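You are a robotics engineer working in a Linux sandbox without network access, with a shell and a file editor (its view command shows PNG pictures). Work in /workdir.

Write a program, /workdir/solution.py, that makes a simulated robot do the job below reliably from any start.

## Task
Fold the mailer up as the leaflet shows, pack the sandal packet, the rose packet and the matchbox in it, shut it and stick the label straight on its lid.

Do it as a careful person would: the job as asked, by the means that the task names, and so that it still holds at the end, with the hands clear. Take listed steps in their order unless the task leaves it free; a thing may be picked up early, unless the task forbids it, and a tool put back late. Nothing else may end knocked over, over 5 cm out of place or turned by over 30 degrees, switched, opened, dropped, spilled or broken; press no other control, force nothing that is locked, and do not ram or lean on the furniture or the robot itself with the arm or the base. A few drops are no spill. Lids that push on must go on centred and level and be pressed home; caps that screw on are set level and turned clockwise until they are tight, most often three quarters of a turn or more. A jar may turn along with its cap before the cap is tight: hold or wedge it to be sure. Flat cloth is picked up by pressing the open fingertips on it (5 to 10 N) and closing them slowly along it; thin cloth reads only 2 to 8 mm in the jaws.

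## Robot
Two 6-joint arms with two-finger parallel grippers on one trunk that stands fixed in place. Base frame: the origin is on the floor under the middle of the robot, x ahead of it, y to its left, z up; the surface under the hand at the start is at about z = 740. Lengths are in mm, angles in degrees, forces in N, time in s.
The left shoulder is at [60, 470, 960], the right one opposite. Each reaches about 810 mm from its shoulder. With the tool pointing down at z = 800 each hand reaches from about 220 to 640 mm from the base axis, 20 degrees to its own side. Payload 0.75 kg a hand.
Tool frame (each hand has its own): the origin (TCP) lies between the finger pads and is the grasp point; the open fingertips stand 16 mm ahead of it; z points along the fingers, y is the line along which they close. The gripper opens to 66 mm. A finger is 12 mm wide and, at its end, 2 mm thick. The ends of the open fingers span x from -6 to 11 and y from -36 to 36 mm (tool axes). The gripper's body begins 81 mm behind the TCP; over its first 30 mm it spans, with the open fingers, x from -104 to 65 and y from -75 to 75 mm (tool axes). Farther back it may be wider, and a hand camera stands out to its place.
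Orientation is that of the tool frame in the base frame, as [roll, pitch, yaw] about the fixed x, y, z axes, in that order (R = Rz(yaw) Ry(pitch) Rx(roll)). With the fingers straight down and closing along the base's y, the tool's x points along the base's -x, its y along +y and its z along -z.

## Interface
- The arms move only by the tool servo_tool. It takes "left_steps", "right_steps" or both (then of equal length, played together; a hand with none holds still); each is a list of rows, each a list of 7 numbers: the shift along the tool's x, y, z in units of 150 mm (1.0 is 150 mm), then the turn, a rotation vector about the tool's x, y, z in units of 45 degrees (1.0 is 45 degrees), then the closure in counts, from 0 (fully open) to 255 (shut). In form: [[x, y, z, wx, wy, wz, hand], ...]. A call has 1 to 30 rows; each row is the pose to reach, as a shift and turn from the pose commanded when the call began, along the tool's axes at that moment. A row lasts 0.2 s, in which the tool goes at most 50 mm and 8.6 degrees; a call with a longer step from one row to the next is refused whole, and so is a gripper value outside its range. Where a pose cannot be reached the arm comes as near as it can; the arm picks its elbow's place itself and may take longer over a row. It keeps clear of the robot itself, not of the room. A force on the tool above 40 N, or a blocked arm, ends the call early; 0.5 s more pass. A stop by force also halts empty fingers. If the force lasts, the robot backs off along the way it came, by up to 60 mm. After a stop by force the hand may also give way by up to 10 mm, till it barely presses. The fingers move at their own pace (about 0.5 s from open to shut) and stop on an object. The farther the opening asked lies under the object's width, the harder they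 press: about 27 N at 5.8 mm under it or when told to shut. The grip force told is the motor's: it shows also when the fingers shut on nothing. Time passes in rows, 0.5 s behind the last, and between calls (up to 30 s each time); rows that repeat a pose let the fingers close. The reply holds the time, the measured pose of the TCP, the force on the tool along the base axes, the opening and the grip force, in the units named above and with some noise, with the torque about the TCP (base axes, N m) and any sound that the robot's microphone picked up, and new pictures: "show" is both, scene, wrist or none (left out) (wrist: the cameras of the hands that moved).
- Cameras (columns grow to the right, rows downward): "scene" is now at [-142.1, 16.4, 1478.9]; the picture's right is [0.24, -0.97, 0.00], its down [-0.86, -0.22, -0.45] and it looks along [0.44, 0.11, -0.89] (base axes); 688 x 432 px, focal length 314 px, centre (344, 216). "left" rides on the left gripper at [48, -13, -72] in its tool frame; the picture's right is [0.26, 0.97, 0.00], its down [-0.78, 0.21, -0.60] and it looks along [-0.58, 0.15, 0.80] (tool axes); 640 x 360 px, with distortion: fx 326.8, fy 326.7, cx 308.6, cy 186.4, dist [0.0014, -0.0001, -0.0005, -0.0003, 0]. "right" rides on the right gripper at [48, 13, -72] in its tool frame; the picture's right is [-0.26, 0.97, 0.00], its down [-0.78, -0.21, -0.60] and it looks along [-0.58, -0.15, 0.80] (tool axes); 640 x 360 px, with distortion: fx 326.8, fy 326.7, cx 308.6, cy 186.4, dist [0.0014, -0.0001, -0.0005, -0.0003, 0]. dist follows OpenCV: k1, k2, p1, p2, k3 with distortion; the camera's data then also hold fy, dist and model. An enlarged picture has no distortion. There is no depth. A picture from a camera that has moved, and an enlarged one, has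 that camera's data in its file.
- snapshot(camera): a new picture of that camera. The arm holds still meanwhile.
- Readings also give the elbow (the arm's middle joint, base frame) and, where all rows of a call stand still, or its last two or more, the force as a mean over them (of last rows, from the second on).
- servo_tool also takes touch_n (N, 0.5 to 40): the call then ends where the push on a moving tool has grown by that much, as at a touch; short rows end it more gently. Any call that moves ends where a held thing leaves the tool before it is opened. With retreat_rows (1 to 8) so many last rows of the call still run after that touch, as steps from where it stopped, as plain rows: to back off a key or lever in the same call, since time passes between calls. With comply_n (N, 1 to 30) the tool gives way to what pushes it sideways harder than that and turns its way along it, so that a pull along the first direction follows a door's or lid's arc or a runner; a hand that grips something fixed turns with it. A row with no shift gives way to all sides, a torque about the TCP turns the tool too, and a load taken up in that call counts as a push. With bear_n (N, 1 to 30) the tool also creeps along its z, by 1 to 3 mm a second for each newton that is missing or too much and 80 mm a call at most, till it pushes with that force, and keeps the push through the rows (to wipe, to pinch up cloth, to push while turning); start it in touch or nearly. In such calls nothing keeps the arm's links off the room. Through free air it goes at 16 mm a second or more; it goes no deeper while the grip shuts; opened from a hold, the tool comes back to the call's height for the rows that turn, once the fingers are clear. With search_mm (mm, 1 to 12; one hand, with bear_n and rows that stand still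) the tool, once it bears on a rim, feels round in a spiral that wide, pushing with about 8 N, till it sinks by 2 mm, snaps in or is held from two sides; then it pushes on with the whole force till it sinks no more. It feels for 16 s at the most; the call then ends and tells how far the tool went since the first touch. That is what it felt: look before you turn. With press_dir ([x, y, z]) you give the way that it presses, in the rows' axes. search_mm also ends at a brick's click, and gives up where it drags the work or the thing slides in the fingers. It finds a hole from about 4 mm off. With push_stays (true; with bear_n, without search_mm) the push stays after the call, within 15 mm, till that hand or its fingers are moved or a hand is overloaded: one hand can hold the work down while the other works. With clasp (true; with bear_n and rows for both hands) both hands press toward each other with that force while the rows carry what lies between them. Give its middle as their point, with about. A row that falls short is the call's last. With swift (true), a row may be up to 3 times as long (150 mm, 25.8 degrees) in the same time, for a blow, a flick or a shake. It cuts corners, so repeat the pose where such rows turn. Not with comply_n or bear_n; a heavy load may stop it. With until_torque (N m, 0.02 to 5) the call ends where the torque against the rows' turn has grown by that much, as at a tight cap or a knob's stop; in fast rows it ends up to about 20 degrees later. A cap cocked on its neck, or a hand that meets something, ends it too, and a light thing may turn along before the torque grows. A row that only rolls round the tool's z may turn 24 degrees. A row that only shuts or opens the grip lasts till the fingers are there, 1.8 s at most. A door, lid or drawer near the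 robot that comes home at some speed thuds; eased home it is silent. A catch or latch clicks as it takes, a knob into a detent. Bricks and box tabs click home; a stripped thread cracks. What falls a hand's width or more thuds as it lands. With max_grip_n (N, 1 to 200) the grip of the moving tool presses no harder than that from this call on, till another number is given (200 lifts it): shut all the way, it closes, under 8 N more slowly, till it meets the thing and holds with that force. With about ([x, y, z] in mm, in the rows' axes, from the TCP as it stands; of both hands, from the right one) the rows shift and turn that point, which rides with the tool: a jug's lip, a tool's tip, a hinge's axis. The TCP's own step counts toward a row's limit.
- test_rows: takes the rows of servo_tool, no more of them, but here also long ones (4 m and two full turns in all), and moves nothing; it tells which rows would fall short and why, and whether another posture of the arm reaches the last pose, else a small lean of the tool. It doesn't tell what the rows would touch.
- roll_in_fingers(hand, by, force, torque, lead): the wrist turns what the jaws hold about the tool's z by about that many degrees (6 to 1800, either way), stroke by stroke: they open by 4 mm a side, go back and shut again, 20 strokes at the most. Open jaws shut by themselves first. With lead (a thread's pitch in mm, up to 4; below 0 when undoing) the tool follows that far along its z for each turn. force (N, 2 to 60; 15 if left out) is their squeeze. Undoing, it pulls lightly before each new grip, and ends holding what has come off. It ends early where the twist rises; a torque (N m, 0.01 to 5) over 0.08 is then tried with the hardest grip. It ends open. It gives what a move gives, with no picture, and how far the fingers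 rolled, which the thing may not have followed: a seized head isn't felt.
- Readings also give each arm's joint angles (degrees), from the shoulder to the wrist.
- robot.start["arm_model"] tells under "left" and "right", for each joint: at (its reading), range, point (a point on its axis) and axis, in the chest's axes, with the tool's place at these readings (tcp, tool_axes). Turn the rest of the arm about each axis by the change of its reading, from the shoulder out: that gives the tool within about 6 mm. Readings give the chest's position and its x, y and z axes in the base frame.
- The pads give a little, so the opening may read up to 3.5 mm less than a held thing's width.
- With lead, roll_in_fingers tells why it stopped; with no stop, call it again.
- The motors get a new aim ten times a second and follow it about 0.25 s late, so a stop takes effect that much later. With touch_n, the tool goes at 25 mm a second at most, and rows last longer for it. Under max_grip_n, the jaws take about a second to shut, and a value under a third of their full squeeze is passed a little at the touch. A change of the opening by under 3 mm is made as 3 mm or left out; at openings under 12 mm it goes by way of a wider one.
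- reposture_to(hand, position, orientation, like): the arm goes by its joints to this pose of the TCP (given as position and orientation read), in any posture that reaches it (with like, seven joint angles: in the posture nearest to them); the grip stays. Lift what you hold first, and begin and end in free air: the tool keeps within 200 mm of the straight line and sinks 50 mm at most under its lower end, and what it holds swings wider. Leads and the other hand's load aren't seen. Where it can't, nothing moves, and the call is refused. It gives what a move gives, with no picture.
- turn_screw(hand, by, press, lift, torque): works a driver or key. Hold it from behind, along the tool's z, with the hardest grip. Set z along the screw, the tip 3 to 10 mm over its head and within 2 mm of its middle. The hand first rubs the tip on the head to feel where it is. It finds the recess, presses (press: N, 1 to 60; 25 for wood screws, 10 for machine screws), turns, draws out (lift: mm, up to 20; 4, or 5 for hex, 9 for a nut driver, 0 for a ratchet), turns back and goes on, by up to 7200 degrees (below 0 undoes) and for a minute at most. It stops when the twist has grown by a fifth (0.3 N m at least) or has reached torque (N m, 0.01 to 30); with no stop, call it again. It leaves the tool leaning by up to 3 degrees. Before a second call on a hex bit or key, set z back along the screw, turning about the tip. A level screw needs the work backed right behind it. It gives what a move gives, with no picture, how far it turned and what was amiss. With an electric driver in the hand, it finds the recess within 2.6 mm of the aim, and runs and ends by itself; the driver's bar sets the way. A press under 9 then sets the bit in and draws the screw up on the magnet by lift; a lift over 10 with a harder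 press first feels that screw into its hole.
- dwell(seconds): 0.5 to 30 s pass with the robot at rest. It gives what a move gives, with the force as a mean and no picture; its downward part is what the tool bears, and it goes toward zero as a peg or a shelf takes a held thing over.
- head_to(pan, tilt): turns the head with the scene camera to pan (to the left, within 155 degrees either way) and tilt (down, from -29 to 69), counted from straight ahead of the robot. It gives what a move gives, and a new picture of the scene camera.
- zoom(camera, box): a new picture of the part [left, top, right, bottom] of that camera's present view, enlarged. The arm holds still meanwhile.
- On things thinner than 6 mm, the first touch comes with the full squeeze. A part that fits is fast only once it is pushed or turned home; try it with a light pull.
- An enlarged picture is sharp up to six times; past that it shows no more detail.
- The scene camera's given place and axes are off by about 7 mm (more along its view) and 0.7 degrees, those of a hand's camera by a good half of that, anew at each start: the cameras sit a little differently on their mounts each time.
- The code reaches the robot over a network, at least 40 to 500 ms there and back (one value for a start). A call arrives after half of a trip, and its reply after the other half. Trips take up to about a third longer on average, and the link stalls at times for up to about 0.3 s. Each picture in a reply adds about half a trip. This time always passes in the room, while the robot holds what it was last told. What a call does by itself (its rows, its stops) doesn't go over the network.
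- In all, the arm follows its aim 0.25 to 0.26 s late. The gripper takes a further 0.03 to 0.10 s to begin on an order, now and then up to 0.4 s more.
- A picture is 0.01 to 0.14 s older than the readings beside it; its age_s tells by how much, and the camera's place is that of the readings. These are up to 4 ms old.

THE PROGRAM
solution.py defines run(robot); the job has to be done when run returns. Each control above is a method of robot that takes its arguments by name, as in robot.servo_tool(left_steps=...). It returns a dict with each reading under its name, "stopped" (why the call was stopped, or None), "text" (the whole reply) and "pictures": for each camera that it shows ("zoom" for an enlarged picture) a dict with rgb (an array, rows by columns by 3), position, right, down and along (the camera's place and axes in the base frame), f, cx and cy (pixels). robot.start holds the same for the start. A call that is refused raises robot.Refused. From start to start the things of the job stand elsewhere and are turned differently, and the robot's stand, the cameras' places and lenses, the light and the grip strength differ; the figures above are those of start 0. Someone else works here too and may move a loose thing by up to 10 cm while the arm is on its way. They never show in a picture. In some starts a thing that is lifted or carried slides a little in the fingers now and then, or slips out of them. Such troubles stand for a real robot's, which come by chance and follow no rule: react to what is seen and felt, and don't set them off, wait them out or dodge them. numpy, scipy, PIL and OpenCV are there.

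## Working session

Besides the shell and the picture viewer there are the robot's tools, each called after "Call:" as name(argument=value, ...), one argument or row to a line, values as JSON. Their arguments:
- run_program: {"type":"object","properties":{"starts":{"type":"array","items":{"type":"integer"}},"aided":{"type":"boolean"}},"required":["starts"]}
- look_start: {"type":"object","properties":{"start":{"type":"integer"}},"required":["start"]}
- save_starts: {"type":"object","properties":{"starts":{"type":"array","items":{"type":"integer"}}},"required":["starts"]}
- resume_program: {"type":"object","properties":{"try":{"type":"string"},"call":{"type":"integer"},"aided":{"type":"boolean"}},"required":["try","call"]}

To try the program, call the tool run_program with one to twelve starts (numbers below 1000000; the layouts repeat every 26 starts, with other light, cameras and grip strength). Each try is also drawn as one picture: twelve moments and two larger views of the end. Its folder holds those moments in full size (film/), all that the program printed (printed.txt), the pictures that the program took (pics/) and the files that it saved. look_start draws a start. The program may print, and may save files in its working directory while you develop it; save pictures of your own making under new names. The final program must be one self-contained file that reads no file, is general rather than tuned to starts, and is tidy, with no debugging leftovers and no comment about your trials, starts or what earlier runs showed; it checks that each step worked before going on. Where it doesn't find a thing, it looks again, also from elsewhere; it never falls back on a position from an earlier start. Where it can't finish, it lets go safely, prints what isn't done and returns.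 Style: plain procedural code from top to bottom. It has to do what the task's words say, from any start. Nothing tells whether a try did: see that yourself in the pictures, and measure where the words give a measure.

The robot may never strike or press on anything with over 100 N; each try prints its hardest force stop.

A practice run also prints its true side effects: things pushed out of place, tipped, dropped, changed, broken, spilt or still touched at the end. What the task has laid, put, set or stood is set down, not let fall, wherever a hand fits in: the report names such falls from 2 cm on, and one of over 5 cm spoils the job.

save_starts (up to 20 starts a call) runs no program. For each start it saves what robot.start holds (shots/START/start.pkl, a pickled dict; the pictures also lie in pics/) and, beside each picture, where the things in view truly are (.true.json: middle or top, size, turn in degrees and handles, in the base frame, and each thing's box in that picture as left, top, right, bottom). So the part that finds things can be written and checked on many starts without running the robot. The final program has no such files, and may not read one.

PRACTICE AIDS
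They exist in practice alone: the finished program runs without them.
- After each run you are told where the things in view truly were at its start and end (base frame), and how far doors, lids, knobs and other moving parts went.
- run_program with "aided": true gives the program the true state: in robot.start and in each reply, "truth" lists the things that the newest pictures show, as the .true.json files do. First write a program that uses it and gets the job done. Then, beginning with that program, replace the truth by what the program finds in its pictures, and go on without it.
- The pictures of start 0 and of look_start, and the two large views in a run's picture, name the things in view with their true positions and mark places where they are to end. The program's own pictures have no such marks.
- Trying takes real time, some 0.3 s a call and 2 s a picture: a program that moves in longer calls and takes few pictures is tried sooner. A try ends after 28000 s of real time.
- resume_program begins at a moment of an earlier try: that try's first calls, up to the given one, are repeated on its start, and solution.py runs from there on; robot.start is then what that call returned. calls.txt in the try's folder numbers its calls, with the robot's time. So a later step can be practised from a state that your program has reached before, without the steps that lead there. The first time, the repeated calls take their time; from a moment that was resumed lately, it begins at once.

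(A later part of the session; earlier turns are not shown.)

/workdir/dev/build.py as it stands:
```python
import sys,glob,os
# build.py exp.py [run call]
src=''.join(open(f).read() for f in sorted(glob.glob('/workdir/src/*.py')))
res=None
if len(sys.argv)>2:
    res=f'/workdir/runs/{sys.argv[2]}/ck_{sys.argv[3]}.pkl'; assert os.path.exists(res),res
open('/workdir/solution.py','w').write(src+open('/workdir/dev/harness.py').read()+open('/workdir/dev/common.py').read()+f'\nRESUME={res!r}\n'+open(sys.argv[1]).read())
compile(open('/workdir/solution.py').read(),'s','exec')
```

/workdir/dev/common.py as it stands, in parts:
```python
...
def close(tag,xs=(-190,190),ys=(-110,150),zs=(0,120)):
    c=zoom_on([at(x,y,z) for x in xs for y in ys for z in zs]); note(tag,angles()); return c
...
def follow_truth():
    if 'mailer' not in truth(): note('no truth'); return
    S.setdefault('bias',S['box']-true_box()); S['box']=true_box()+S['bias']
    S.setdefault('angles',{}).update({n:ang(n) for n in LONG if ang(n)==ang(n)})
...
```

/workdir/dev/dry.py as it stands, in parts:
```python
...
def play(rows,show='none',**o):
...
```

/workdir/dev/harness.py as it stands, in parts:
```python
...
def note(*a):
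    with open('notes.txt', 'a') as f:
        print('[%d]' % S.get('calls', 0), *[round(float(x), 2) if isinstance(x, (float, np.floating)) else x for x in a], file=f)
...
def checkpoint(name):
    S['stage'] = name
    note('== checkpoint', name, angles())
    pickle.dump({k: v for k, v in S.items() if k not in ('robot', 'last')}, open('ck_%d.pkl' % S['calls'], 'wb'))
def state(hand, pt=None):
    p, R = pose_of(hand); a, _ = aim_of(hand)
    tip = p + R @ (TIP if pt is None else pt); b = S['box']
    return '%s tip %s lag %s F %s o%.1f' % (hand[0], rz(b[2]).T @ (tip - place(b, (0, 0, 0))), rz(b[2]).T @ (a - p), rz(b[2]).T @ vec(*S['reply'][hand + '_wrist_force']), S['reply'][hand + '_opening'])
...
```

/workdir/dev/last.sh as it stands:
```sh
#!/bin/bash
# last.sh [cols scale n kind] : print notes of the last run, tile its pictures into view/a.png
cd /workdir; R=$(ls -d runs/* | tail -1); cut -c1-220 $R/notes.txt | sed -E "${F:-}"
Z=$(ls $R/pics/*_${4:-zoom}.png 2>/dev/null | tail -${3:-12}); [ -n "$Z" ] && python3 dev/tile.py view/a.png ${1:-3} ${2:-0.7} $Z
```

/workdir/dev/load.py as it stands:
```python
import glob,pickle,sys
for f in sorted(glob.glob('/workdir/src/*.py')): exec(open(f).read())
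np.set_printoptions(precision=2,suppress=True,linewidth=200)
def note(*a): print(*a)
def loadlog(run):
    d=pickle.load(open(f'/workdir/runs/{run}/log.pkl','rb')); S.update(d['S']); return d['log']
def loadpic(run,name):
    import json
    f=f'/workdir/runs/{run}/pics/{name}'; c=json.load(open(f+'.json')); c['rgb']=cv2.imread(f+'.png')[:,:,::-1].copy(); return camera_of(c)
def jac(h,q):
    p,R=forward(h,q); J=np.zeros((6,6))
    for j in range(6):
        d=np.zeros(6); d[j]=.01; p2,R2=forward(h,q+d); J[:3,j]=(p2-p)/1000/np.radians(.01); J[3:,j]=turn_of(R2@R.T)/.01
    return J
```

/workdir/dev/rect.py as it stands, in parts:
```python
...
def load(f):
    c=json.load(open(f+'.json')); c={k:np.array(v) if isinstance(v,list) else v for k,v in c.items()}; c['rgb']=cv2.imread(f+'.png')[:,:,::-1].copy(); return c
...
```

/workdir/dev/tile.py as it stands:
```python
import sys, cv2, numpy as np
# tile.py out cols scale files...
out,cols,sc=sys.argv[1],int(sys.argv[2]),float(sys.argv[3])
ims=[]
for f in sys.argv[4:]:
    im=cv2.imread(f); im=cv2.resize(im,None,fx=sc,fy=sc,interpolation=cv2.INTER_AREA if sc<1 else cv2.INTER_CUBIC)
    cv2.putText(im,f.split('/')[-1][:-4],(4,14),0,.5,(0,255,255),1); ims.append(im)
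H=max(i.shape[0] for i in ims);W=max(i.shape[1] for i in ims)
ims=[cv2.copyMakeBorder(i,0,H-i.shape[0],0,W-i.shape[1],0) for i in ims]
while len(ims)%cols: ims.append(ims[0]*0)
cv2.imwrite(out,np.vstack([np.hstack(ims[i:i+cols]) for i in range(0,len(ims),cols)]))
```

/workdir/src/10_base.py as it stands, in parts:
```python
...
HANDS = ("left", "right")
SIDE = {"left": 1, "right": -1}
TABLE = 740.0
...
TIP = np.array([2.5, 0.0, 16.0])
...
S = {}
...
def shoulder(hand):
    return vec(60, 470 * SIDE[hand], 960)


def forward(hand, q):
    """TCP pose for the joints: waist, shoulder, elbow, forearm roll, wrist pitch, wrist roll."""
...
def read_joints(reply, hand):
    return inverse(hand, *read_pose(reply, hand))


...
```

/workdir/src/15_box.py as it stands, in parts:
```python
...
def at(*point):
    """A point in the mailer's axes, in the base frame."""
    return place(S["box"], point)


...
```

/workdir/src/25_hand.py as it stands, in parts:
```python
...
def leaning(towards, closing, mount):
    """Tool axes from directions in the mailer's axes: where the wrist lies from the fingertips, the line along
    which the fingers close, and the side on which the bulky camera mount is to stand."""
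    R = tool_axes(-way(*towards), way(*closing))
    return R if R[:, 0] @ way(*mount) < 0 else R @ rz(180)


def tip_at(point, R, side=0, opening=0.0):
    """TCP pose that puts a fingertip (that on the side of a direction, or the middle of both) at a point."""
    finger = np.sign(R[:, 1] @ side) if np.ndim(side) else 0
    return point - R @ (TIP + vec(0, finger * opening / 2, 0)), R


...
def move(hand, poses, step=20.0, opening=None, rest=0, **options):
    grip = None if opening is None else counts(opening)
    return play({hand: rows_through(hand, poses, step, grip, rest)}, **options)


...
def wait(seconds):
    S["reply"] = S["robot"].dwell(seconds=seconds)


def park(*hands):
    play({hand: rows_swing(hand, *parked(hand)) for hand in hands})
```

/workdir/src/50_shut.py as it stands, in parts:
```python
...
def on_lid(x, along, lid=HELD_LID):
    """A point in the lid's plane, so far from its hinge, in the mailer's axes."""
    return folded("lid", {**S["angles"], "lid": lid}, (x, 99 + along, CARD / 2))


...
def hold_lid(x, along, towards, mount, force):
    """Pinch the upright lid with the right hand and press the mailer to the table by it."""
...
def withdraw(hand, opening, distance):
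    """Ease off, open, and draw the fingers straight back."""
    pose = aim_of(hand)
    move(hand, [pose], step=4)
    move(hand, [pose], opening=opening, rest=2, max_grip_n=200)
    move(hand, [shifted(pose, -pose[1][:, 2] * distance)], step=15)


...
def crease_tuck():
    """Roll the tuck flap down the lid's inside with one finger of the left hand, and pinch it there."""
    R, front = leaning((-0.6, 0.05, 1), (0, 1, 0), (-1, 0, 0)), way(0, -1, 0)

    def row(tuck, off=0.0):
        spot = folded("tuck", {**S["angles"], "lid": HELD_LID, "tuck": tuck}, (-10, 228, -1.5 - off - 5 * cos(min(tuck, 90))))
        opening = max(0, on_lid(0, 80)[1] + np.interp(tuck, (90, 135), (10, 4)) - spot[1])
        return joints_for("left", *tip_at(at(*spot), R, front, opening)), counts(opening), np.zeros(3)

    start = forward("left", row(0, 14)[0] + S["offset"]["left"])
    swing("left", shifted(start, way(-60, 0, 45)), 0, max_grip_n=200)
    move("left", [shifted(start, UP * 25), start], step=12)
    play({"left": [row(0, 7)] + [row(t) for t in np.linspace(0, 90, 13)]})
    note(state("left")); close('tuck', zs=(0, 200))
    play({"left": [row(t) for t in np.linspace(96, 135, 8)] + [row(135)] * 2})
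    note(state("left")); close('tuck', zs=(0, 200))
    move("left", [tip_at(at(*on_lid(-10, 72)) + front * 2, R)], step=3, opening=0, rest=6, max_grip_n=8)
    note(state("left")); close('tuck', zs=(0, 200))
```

View /workdir/view/a.png

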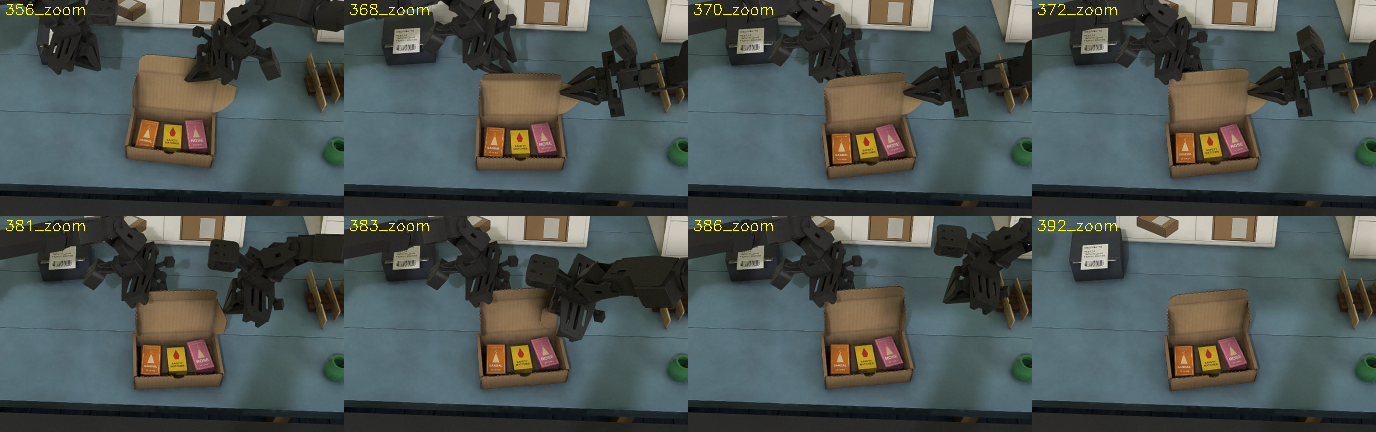

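```bash
cd /workdir && python3 - <<'E'
s=open('src/50_shut.py').read()
s=s.replace("(-10, 228, -1.5","(35, 231, -1.5").replace("on_lid(-10, 72)","on_lid(35, 69)").replace("leaning((-0.6, 0.05, 1), (0, 1, 0), (-1, 0, 0))","leaning((-0.75, 0, 1), (0, 1, 0), (1, 0, 0))")
s=s.replace('''    play({"left": [row(0, 7)] + [row(t) for t in np.linspace(0, 90, 13)]})
    note(state("left")); close('tuck', zs=(0, 200))
''','''    for a, b in ((0, 30), (30, 60), (60, 90)):
        play({"left": [row(t) for t in np.linspace(a, b, 6)] + [row(b)]})
        note(state("left")); close('tuck', zs=(0, 200))
''').replace("np.linspace(96, 135, 8)] + [row(135)] * 2","np.linspace(96, 140, 8)] + [row(140)] * 2")
s=s.replace('''    move("left", [tip_at(at(*on_lid(35, 69))''','''    withdraw("right", 24, 70)
    move("left", [tip_at(at(*on_lid(35, 69))''')
open('src/50_shut.py','w').write(s)
E
cat > dev/e22.py <<'E'
def experiment():
    S['watch']=['lid','left wing','right wing']; S['angles'].update(front=89,back=89,lid=-7)
    hold_lid(62,55,(1,0,0.3),(0,0,1),10); checkpoint('side hold')
    crease_tuck(); wait(8); checkpoint('tuck')
    withdraw('left',44,80); park('left'); close('creased',zs=(0,200)); follow_truth(); checkpoint('creased')
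E
python3 dev/build.py dev/e22.py 049_start13 299 && python3 dev/dry.py
```

```text
dry run done
```

Call:
resume_program(
  try="049_start13",
  call=299,
  aided=true,
)

```text
start 13: the program ran to its end; ended at 835 s after 26 calls; force stops 0; side effects: none; picture: runs/050_start13/film.png
truly, at the start (base frame, mm): mailer middle [345.0, -61.0, 741.0], turned -97.0 degrees; sandal packet middle [479.0, -261.0, 751.0], turned 126.0 degrees; mailer inside top [349.0, -62.0, 742.0], turned -97.0 degrees; rose packet middle [578.0, -277.0, 751.0], turned -85.0 degrees; matchbox middle [311.0, -288.0, 748.0], turned -100.0 degrees; label middle [575.0, 231.0, 815.0], turned -82.0 degrees; mailer right inner wall middle [326.0, -222.0, 741.0], turned to 0.0 degrees (shut 90.0, open 0.0); mailer right wall top middle [329.0, -197.0, 741.0], turned to -0.0 degrees (shut 90.0, open 0.0); mailer right outer wall middle [332.0, -170.0, 741.0], turned to -0.0 degrees (shut 90.0, open 0.0); mailer right back ear middle [405.0, -174.0, 741.0], turned to 0.0 degrees (shut 90.0, open 0.0); green pot middle [330.0, -360.0, 762.0], turned -90.0 degrees; mailer right front ear middle [260.0, -157.0, 741.0], turned to -0.0 degrees (shut 90.0, open 0.0); mailer right lid wing middle [483.0, -173.0, 741.0], turned to 0.0 degrees (shut 90.0, open 0.0); mailer back wall middle [419.0, -70.0, 741.0], turned to -0.0 degrees (shut 90.0, open 0.0); mailer front wall middle [271.0, -52.0, 741.0], turned to 0.0 degrees (shut 90.0, open 0.0); mailer left front ear middle [284.0, 52.0, 741.0], turned to -0.0 degrees (shut 90.0, open 0.0)
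truly, at the end (base frame, mm): mailer middle [376.0, -26.0, 741.0], turned -89.0 degrees; sandal packet middle [371.0, 23.0, 753.0], turned -92.0 degrees; mailer inside top [380.0, -26.0, 742.0], turned -89.0 degrees; rose packet middle [385.0, -77.0, 753.0], turned -79.0 degrees; matchbox middle [377.0, -29.0, 750.0], turned -87.0 degrees; label middle [575.0, 231.0, 815.0], turned -82.0 degrees; mailer right lid wing middle [430.0, -120.0, 841.0], turned to 0.1 degrees (shut 90.0, open 0.0); mailer right wall top middle [377.0, -110.0, 789.0], turned to 87.2 degrees (shut 90.0, open 0.0); mailer right outer wall middle [377.0, -112.0, 765.0], turned to 89.4 degrees (shut 90.0, open 0.0); mailer right inner wall middle [377.0, -107.0, 766.0], turned to 91.9 degrees (shut 90.0, open 0.0); mailer tuck flap middle [409.0, -26.0, 884.0], turned to 103.8 degrees (shut 90.0, open 0.0); mailer lid middle [429.0, -25.0, 839.0], turned to -1.0 degrees (shut 90.0, open 0.0); mailer back wall middle [427.0, -25.0, 765.0], turned to 89.5 degrees (shut 90.0, open 0.0); mailer front wall middle [325.0, -26.0, 765.0], turned to 89.5 degrees (shut 90.0, open 0.0); green pot middle [330.0, -360.0, 762.0], turned -90.0 degrees; mailer left lid wing middle [410.0, 53.0, 841.0], turned to 87.0 degrees (shut 90.0, open 0.0)
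truly, parts that move: mailer right inner wall turns from 90 (shut) to 0 (open) degrees: 0 at the start, 0 to 91.9 on the way, 91.9 at the end; mailer right wall top turns from 90 (shut) to 0 (open) degrees: -0 at the start, -0 to 87.2 on the way, 87.2 at the end; mailer right outer wall turns from 90 (shut) to 0 (open) degrees: -0 at the start, -0 to 89.4 on the way, 89.4 at the end; mailer right back ear turns from 90 (shut) to 0 (open) degrees: 0 at the start, 0 to 0 on the way, 0 at the end; mailer right front ear turns from 90 (shut) to 0 (open) degrees: -0 at the start, -0 to -0 on the way, -0 at the end; mailer right lid wing turns from 90 (shut) to 0 (open) degrees: 0 at the start, 0 to 0.1 on the way, 0.1 at the end; mailer back wall turns from 90 (shut) to 0 (open) degrees: -0 at the start, -0 to 90.8 on the way, 89.5 at the end; mailer front wall turns from 90 (shut) to 0 (open) degrees: 0 at the start, 0 to 89.5 on the way, 89.5 at the end
```

```bash
cd /workdir && F='s/ (oL|oR|tL|tR|iL|iR|eLF|eRF|eLB|eRB)=[0-9-]+//g' dev/last.sh 3 0.66 6 zoom
```

```text
[304] r tip [ 63.   57.4 102.4] lag [-0.9  2.1  0.7] F [ 0.2  3.5 12.9] o1.0
[304] == checkpoint side hold [353, -27, 741] y-95 t0 F=89 B=90 lid=-7 tuck=0 wL=87 wR=0
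[307] l tip [ 30.7  72.  177.2] lag [ 4.3 -5.7  2.7] F [14.7 18.2  0.2] o13.6
[308] tuck [353, -27, 741] y-95 t0 F=89 B=90 lid=-6 tuck=16 wL=87 wR=0
[309] l tip [ 30.2  65.  173.5] lag [ 4.9 -7.2 -2.6] F [11.7 15.1  2.3] o30.1
[310] tuck [353, -27, 741] y-95 t0 F=89 B=90 lid=-6 tuck=36 wL=87 wR=0
[311] l tip [ 31.1  60.6 162.7] lag [ 4.1 -7.2 -9. ] F [1.  4.1 6.7] o40.2
[312] tuck [353, -27, 741] y-95 t0 F=89 B=90 lid=-6 tuck=70 wL=87 wR=0
[313] l tip [ 39.5  48.8 128.9] lag [-4.4  4.5 -2.4] F [-3.9 -5.3  3.5] o26.6
[314] tuck [353, -27, 741] y-95 t0 F=89 B=91 lid=-7 tuck=139 wL=87 wR=0
[318] l tip [ 38.2  59.6 120.3] lag [-3.  -0.1 -3.1] F [-10.6 -11.1   2.8] o5.4
[319] tuck [365, -28, 741] y-95 t0 F=89 B=90 lid=2 tuck=172 wL=87 wR=0
[320] == checkpoint tuck [366, -28, 741] y-95 t0 F=90 B=90 lid=2 tuck=172 wL=87 wR=0
[325] creased [376, -26, 741] y-89 t0 F=90 B=90 lid=-1 tuck=104 wL=87 wR=0
[325] == checkpoint creased [376, -26, 741] y-89 t0 F=90 B=90 lid=-1 tuck=104 wL=87 wR=0
```

View /workdir/view/a.png

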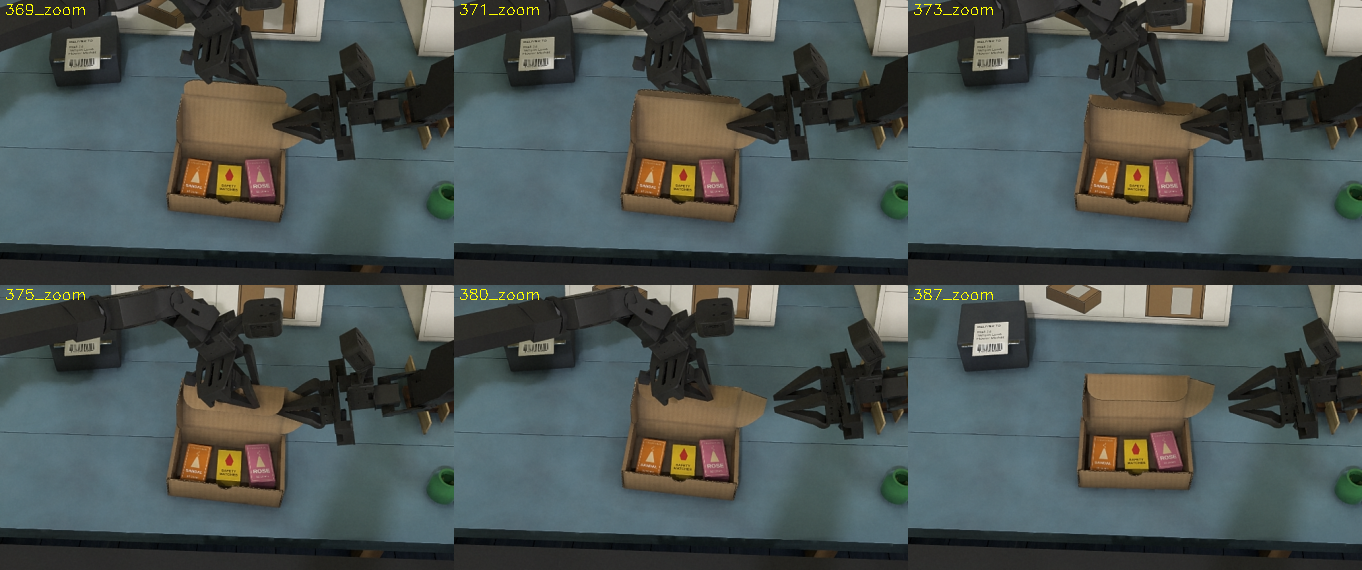

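```bash
cd /workdir
cat > dev/lag.py <<'E'
exec(open('/workdir/dev/load.py').read())
import os
D=[];seen=set()
for run in sorted(os.listdir('/workdir/runs')):
    if int(run[:3])<19 or not os.path.exists(f'/workdir/runs/{run}/log.pkl'): continue
    L=loadlog(run)
    for a,b in zip(L,L[1:]):
        if a['name']!='servo_tool' or a['reply']['stopped'] or 'heading' not in b or b['heading'] is None: continue
        for h in HANDS:
            if h+'_steps' not in a['args'] or b['push'][h].any(): continue
            q=read_joints(a['reply'],h); p,R=forward(h,q); tip=p+R@TIP
            rows=np.array(a['args'][h+'_steps']); rest=sum(np.allclose(r[:6],rows[-1][:6]) for r in rows)-1
            key=(h,tuple(q.round(1)))
            if key in seen: continue
            seen.add(key)
            D.append((SIDE[h],q,b['command'][h]-q,b['heading'][h],tip[2]-TABLE,rest,b['aim'][h]-q,b['command'][h]-a['command'][h],a['reply'][h+'_opening'],int(run[:3])))
pickle.dump(D,open('/tmp/lag.pkl','wb'))
np.set_printoptions(precision=2)
print(len(D))
for side in (1,-1):
  for j in range(6):
    for sg in (1,-1):
        E=[d for d in D if d[0]==side and d[3][j]*sg>0.99]
        v=np.array([d[2][j] for d in E]); 
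        r=np.array([np.hypot(*(forward('left',d[1])[0]-shoulder('left'))[:2]) for d in E])
        print(side,j,sg,len(v),np.percentile(v,[10,25,50,75,90]),'by reach',[round(float(np.median(v[(r>=a)&(r<b)])),2) if ((r>=a)&(r<b)).sum()>2 else None for a,b in ((0,400),(400,480),(480,540),(540,590),(590,700))])
E
python3 dev/lag.py
```

```text
621
1 0 1 74 [-0.65 -0.14  0.09  0.18  0.29] by reach [-0.54, 0.19, 0.11, 0.08, 0.13]
1 0 -1 110 [-0.39 -0.22 -0.11  0.    0.08] by reach [None, -0.06, -0.12, -0.09, -0.16]
1 1 1 98 [0.24 0.32 0.43 0.59 0.79] by reach [None, 0.51, 0.43, 0.43, 0.38]
1 1 -1 95 [-1.45 -1.24 -1.05 -0.72 -0.03] by reach [-0.1, -0.97, -1.12, -1.37, -1.12]
1 2 1 87 [-0.17  0.01  0.41  0.63  0.8 ] by reach [-0.07, 0.5, 0.55, 0.52, 0.54]
1 2 -1 97 [-0.64 -0.46 -0.27 -0.06  0.17] by reach [None, -0.33, -0.28, -0.22, 0.16]
1 3 1 108 [-0.11  0.1   0.4   0.62  0.96] by reach [0.99, 0.39, 0.39, 0.27, 0.26]
1 3 -1 81 [-0.36 -0.18  0.12  0.32  0.58] by reach [0.6, 0.28, -0.04, 0.12, 0.06]
1 4 1 100 [-0.27 -0.08  0.1   0.44  0.64] by reach [0.64, 0.15, -0.03, 0.03, 0.61]
1 4 -1 85 [-0.72 -0.53 -0.38 -0.18  0.15] by reach [-0.01, -0.42, -0.4, -0.39, -0.21]
1 5 1 84 [-0.53 -0.2  -0.01  0.15  0.43] by reach [-0.52, -0.01, -0.07, 0.1, 0.01]
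1 5 -1 98 [-0.91 -0.65 -0.37 -0.03  0.1 ] by reach [-0.92, -0.48, -0.21, -0.31, -0.36]
-1 0 1 224 [-0.06  0.01  0.08  0.22  0.37] by reach [0.11, 0.13, 0.06, 0.07, None]
-1 0 -1 164 [-0.27 -0.17 -0.04  0.09  0.31] by reach [0.05, -0.1, -0.08, -0.11, None]
-1 1 1 202 [0.16 0.29 0.39 0.49 0.63] by reach [0.44, 0.41, 0.33, 0.17, None]
-1 1 -1 203 [-1.44 -1.22 -0.95 -0.56 -0.09] by reach [-0.41, -1.02, -1.21, -1.64, None]
-1 2 1 171 [0.01 0.22 0.43 0.59 0.79] by reach [0.34, 0.46, 0.53, 0.77, None]
-1 2 -1 196 [-0.68 -0.56 -0.42 -0.23 -0.05] by reach [-0.4, -0.42, -0.45, -0.42, None]
-1 3 1 184 [-0.33 -0.08  0.14  0.3   0.59] by reach [-0.23, 0.19, 0.16, 0.19, None]
-1 3 -1 204 [-0.62 -0.37 -0.05  0.15  0.36] by reach [-0.17, 0.06, -0.11, -0.13, None]
-1 4 1 203 [-0.2  -0.04  0.13  0.36  0.56] by reach [0.39, 0.09, 0.07, -0.05, None]
-1 4 -1 196 [-0.61 -0.42 -0.25 -0.12 -0.01] by reach [-0.28, -0.23, -0.24, -0.58, None]
-1 5 1 213 [-0.25 -0.05  0.16  0.43  0.65] by reach [0.29, 0.11, 0.15, 0.28, None]
-1 5 -1 170 [-0.76 -0.43 -0.14  0.11  0.39] by reach [-0.13, -0.15, -0.19, -0.14, None]
```

```bash
cd /workdir && wc -l src/*.py dev/*.py && cat src/10_base.py
```

```text
  271 src/10_base.py
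   58 src/15_box.py
  268 src/20_see.py
   54 src/25_hand.py
  267 src/30_fold.py
   59 src/40_pack.py
   74 src/50_shut.py
    8 dev/build.py
   69 dev/cal0.py
   49 dev/cal1.py
   13 dev/calls.py
   22 dev/common.py
   62 dev/dry.py
   18 dev/e1.py
    7 dev/e10.py
    6 dev/e11.py
   13 dev/e12.py
   32 dev/e13.py
    8 dev/e14.py
   13 dev/e15.py
    6 dev/e16.py
   17 dev/e17.py
    9 dev/e18.py
    8 dev/e19.py
   41 dev/e2.py
    9 dev/e20.py
   11 dev/e21.py
    5 dev/e22.py
   10 dev/e3.py
   12 dev/e4.py
   26 dev/e5.py
   40 dev/e6.py
   41 dev/e7.py
   17 dev/e8.py
    4 dev/e9.py
   46 dev/fingfit.py
   20 dev/geom.py
   58 dev/harness.py
   26 dev/lag.py
   14 dev/load.py
    9 dev/mk.py
   15 dev/mont.py
   10 dev/rect.py
   11 dev/tile.py
 1836 total
import cv2
import numpy as np
from scipy.ndimage import map_coordinates
from scipy.optimize import least_squares
from scipy.spatial.transform import Rotation

HANDS = ("left", "right")
SIDE = {"left": 1, "right": -1}
TABLE = 740.0
CARD = 1.5
UP = np.array([0.0, 0.0, 1.0])
OPEN, SHUT = 0, 255
TIP = np.array([2.5, 0.0, 16.0])
UPPER_ARM, UPPER_ARM_LEAN, FOREARM, HAND = 305.9, 11.31, 300.0, 199.7
JOINT_LOW = np.array([-172, -100, 6, -170, -100, -171])
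JOINT_HIGH = np.array([172, 68, 174, 170, 122, 171])
TOOL_IN_ARM = np.array([[0.0, 0, 1], [0, 1, 0], [-1, 0, 0]])

STIFFNESS = np.array([1.2, 4.6, 4.0, 1.2, 2.0, 0.15])
LAG_MIDDLE = np.array([0.0, -0.45, 0.25, 0.0, -0.3, 0.0])
LAG_SWING = np.array([0.17, 0.68, 0.45, 0.25, 0.25, 0.3])

S = {}


class Failed(Exception):
    """A step of the job could not be done."""


# ---------------------------------------------------------------- geometry

def vec(*a):
    return np.array(a, float)


def unit(v):
    return np.asarray(v, float) / np.linalg.norm(v)


def sin(a):
    return np.sin(np.radians(a))


def cos(a):
    return np.cos(np.radians(a))


def tan(a):
    return np.tan(np.radians(a))


def atan2(y, x):
    return np.degrees(np.arctan2(y, x))


def wrap(a, period=360):
    return (a + period / 2) % period - period / 2


def rx(a):
    return np.array([[1, 0, 0], [0, cos(a), -sin(a)], [0, sin(a), cos(a)]])


def ry(a):
    return np.array([[cos(a), 0, sin(a)], [0, 1, 0], [-sin(a), 0, cos(a)]])


def rz(a):
    return np.array([[cos(a), -sin(a), 0], [sin(a), cos(a), 0], [0, 0, 1]])


def turn(w):
    return cv2.Rodrigues(np.radians(np.asarray(w, float)))[0]


def turn_of(R):
    return Rotation.from_matrix(R).as_rotvec(degrees=True)


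def tool_axes(along, closing):
    """Tool orientation with the fingers along one direction, closing as near as can be along another."""
    z = unit(along)
    y = unit(closing - z * np.dot(closing, z))
    return np.column_stack([np.cross(y, z), y, z])


# ---------------------------------------------------------------- arm kinematics

def shoulder(hand):
    return vec(60, 470 * SIDE[hand], 960)


def forward(hand, q):
    """TCP pose for the joints: waist, shoulder, elbow, forearm roll, wrist pitch, wrist roll."""
    waist = rz(q[0])
    fore = waist @ ry(q[1] + q[2] - 90)
    R = fore @ rx(q[3]) @ ry(q[4]) @ rx(q[5]) @ TOOL_IN_ARM
    elbow = shoulder(hand) + waist @ ry(q[1] + UPPER_ARM_LEAN) @ UP * UPPER_ARM
    return elbow + fore[:, 0] * FOREARM + R[:, 2] * HAND, R


def inverse(hand, p, R):
    """Joints for a TCP pose, with the elbow up and the wrist bent down."""
    w = p - R[:, 2] * HAND - shoulder(hand)
    d = np.linalg.norm(w)
    at_shoulder = np.degrees(np.arccos(np.clip((UPPER_ARM**2 + d * d - FOREARM**2) / (2 * UPPER_ARM * d), -1, 1)))
    at_elbow = np.degrees(np.arccos(np.clip((UPPER_ARM**2 + FOREARM**2 - d * d) / (2 * UPPER_ARM * FOREARM), -1, 1)))
    q0 = atan2(w[1], w[0])
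    q1 = atan2(np.hypot(w[0], w[1]), w[2]) - at_shoulder - UPPER_ARM_LEAN
    q2 = 180 - at_elbow + UPPER_ARM_LEAN
    M = (rz(q0) @ ry(q1 + q2 - 90)).T @ R @ TOOL_IN_ARM.T
    return vec(q0, q1, q2, atan2(M[1, 0], -M[2, 0]), atan2(np.hypot(M[1, 0], M[2, 0]), M[0, 0]), atan2(M[0, 1], M[0, 2]))


def read_pose(reply, hand):
    angles = reply[hand + "_orientation"]
    return vec(*reply[hand + "_position"]), Rotation.from_euler("xyz", angles, degrees=True).as_matrix()


def read_joints(reply, hand):
    return inverse(hand, *read_pose(reply, hand))


def pose_of(hand):
    """Where the TCP truly is."""
    return forward(hand, read_joints(S["reply"], hand) + S["offset"][hand])


def aim_of(hand):
    """Where the TCP is truly told to be."""
    return forward(hand, S["aim"][hand] + S["offset"][hand])


def joints_for(hand, p, R):
    return inverse(hand, p, R) - S["offset"][hand]


def reachable(hand, p, R):
    q = joints_for(hand, p, R)
    bulk = p + np.array([(-82, 0, -100), (0, 55, -95), (0, -55, -95), (50, 0, -78)]) @ R.T
    off_plate = np.hypot(np.maximum(bulk[:, 0] - 190, 0), np.maximum(bulk[:, 2] - 830, 0)).min() > 36
    return bool(np.all(q > JOINT_LOW + 3) and np.all(q < JOINT_HIGH - 3) and q[2] > 22 and q[4] > 8 and off_plate)


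# ---------------------------------------------------------------- moving

def begin(robot):
    S.update(robot=robot, reply=robot.start, offset={h: np.zeros(6) for h in HANDS}, grip={h: OPEN for h in HANDS},
             command={}, aim={}, push={}, heading={})
    for hand in HANDS:
        take_reading_as_aim(hand)


def take_reading_as_aim(hand):
    S["command"][hand] = S["aim"][hand] = read_joints(S["reply"], hand)
    S["push"][hand], S["heading"][hand] = np.zeros(3), np.zeros(6)


def wind_up(hand, q, push):
    """How far the soft joints must be told past their place for the fingertips to push with that force."""
    if not push.any():
        return np.zeros(6)
    tips = [p + R @ TIP for p, R in (forward(hand, q + d) for d in np.vstack([np.zeros(6), np.eye(6) * 0.01]))]
    return (np.array(tips[1:]) - tips[0]) @ push / (1000 * np.radians(0.01)) / STIFFNESS


def led(hand, path):
    """Commands for rows: each joint is told ahead of its aim by what load, friction and weight hold it back."""
    before, heading, out = S["aim"][hand] + wind_up(hand, S["aim"][hand], S["push"][hand]), S["heading"][hand], []
    for q, grip, push in path:
        loaded = q + wind_up(hand, q, push)
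        heading = np.clip(heading + (loaded - before) / 0.12, -1, 1)
        out.append(dict(command=loaded + LAG_MIDDLE + LAG_SWING * heading, grip=grip, aim=q, push=push, heading=heading))
        before = loaded
    return out


def paced(rows):
    """The hands' rows at equal length, with rows put in wherever a step is longer than the robot takes."""
    out, before = {hand: [] for hand in rows}, {hand: S["command"][hand] for hand in rows}
    for k in range(max(len(path) for path in rows.values())):
        now = {hand: path[min(k, len(path) - 1)] for hand, path in rows.items()}
        ends = [(forward(hand, before[hand]), forward(hand, now[hand]["command"])) for hand in rows]
        parts = 1 + int(max(max(np.linalg.norm(b[0] - a[0]) / 46, np.linalg.norm(turn_of(a[1].T @ b[1])) / 8) for a, b in ends))
        for hand, row in now.items():
            out[hand] += [dict(row, command=q) for q in np.linspace(before[hand], row["command"], parts + 1)[1:]]
            before[hand] = row["command"]
    return out


def play(rows, show="none", **options):
    """Run rows of (joint aims, closure, push) for one hand or both. Returns why the robot stopped, or None."""
    rows = paced({hand: led(hand, path) for hand, path in rows.items()})
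    count = max(len(r) for r in rows.values())
    for first in range(0, count, 30):
        steps, last = {}, {}
        for hand, path in rows.items():
            p0, R0 = forward(hand, S["command"][hand])
            steps[hand + "_steps"] = []
            for last[hand] in path[first:first + 30]:
                p, R = forward(hand, last[hand]["command"])
                row = [*(R0.T @ (p - p0) / 150), *(turn_of(R0.T @ R) / 45), last[hand]["grip"]]
                steps[hand + "_steps"].append([float(x) for x in row])
        reply = S["robot"].servo_tool(show=show if first + 30 >= count else "none", **steps, **options)
        S["reply"] = reply
        why = reply["stopped"] or next((v for k, v in reply.items() if "out of reach" in k), None)
        for hand in rows:
            for name, value in last[hand].items():
                S[name][hand] = value
            if why:
                take_reading_as_aim(hand)
        if why:
            if reply["stopped"]:
                for hand in set(HANDS) - set(rows):
                    S["command"][hand] = read_joints(reply, hand)
                    if S["push"][hand].any():
                        play({hand: [(S["aim"][hand], S["grip"][hand], S["push"][hand] * share) for share in (0.5, 1, 1)]})
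            return why
    return None


def rows_through(hand, poses, step=20.0, grip=None, rest=0):
    """Rows that take the TCP along straight lines through true poses: (position, axes) or (position, axes, push)."""
    grip = S["grip"][hand] if grip is None else grip
    (p0, R0), f0 = aim_of(hand), S["push"][hand]
    rows = []
    for p, R, *push in poses:
        w, f = turn_of(R0.T @ R), push[0] if push else np.zeros(3)
        n = int(max(np.linalg.norm(p - p0) / step, np.linalg.norm(w) / min(5.5, step * 0.7),
                    np.linalg.norm(f - f0) / 4, 0.5) + 0.999)
        for t in np.arange(1, n + 1) / n:
            rows.append((joints_for(hand, p0 + (p - p0) * t, R0 @ turn(w * t)), grip, f0 + (f - f0) * t))
        p0, R0, f0 = p, R, f
    return rows + rows[-1:] * rest


def rows_swing(hand, p, R, grip=None, rest=0):
    """Rows that take the arm to a true pose by its joints, easing in and out."""
    grip = S["grip"][hand] if grip is None else grip
    q0, q1 = S["aim"][hand], joints_for(hand, p, R)
    poses = [forward(hand, q0 + (q1 - q0) * t) for t in np.linspace(0, 1, 11)]
    rate = max(max(np.linalg.norm(b[0] - a[0]) / 42, np.linalg.norm(turn_of(a[1].T @ b[1])) / 7.2)
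               for a, b in zip(poses, poses[1:]))
    speeds = np.r_[0.5, np.ones(int(rate * 10)), 0.5, 0.2]
    rows = [(q0 + (q1 - q0) * t, grip, np.zeros(3)) for t in np.cumsum(speeds) / speeds.sum()]
    return rows + rows[-1:] * rest


def parked(hand):
    return vec(290, 410 * SIDE[hand], 1040), tool_axes(-UP, vec(0, 1, 0))


# ---------------------------------------------------------------- cameras

def camera_of(picture):
    axes = np.column_stack([picture["right"], picture["down"], picture["along"]])
    return dict(picture, p=vec(*picture["position"]), R=Rotation.from_matrix(axes).as_matrix())


def project(cam, points):
    d = (points - cam["p"]) @ cam["R"]
    x, y = d[..., 0] / d[..., 2], d[..., 1] / d[..., 2]
    if cam.get("dist") is not None:
        k, r = cam["dist"], x * x + y * y
        s = 1 + k[0] * r + k[1] * r * r
        x, y = (x * s + 2 * k[2] * x * y + k[3] * (r + 2 * x * x), y * s + k[2] * (r + 2 * y * y) + 2 * k[3] * x * y)
    return np.stack([cam["cx"] - 0.5 + cam["f"] * x, cam["cy"] - 0.5 + cam.get("fy", cam["f"]) * y], -1)


def nudged(cam, x):
    return dict(cam, p=cam["p"] + x[:3], R=turn(x[3:]) @ cam["R"])
```

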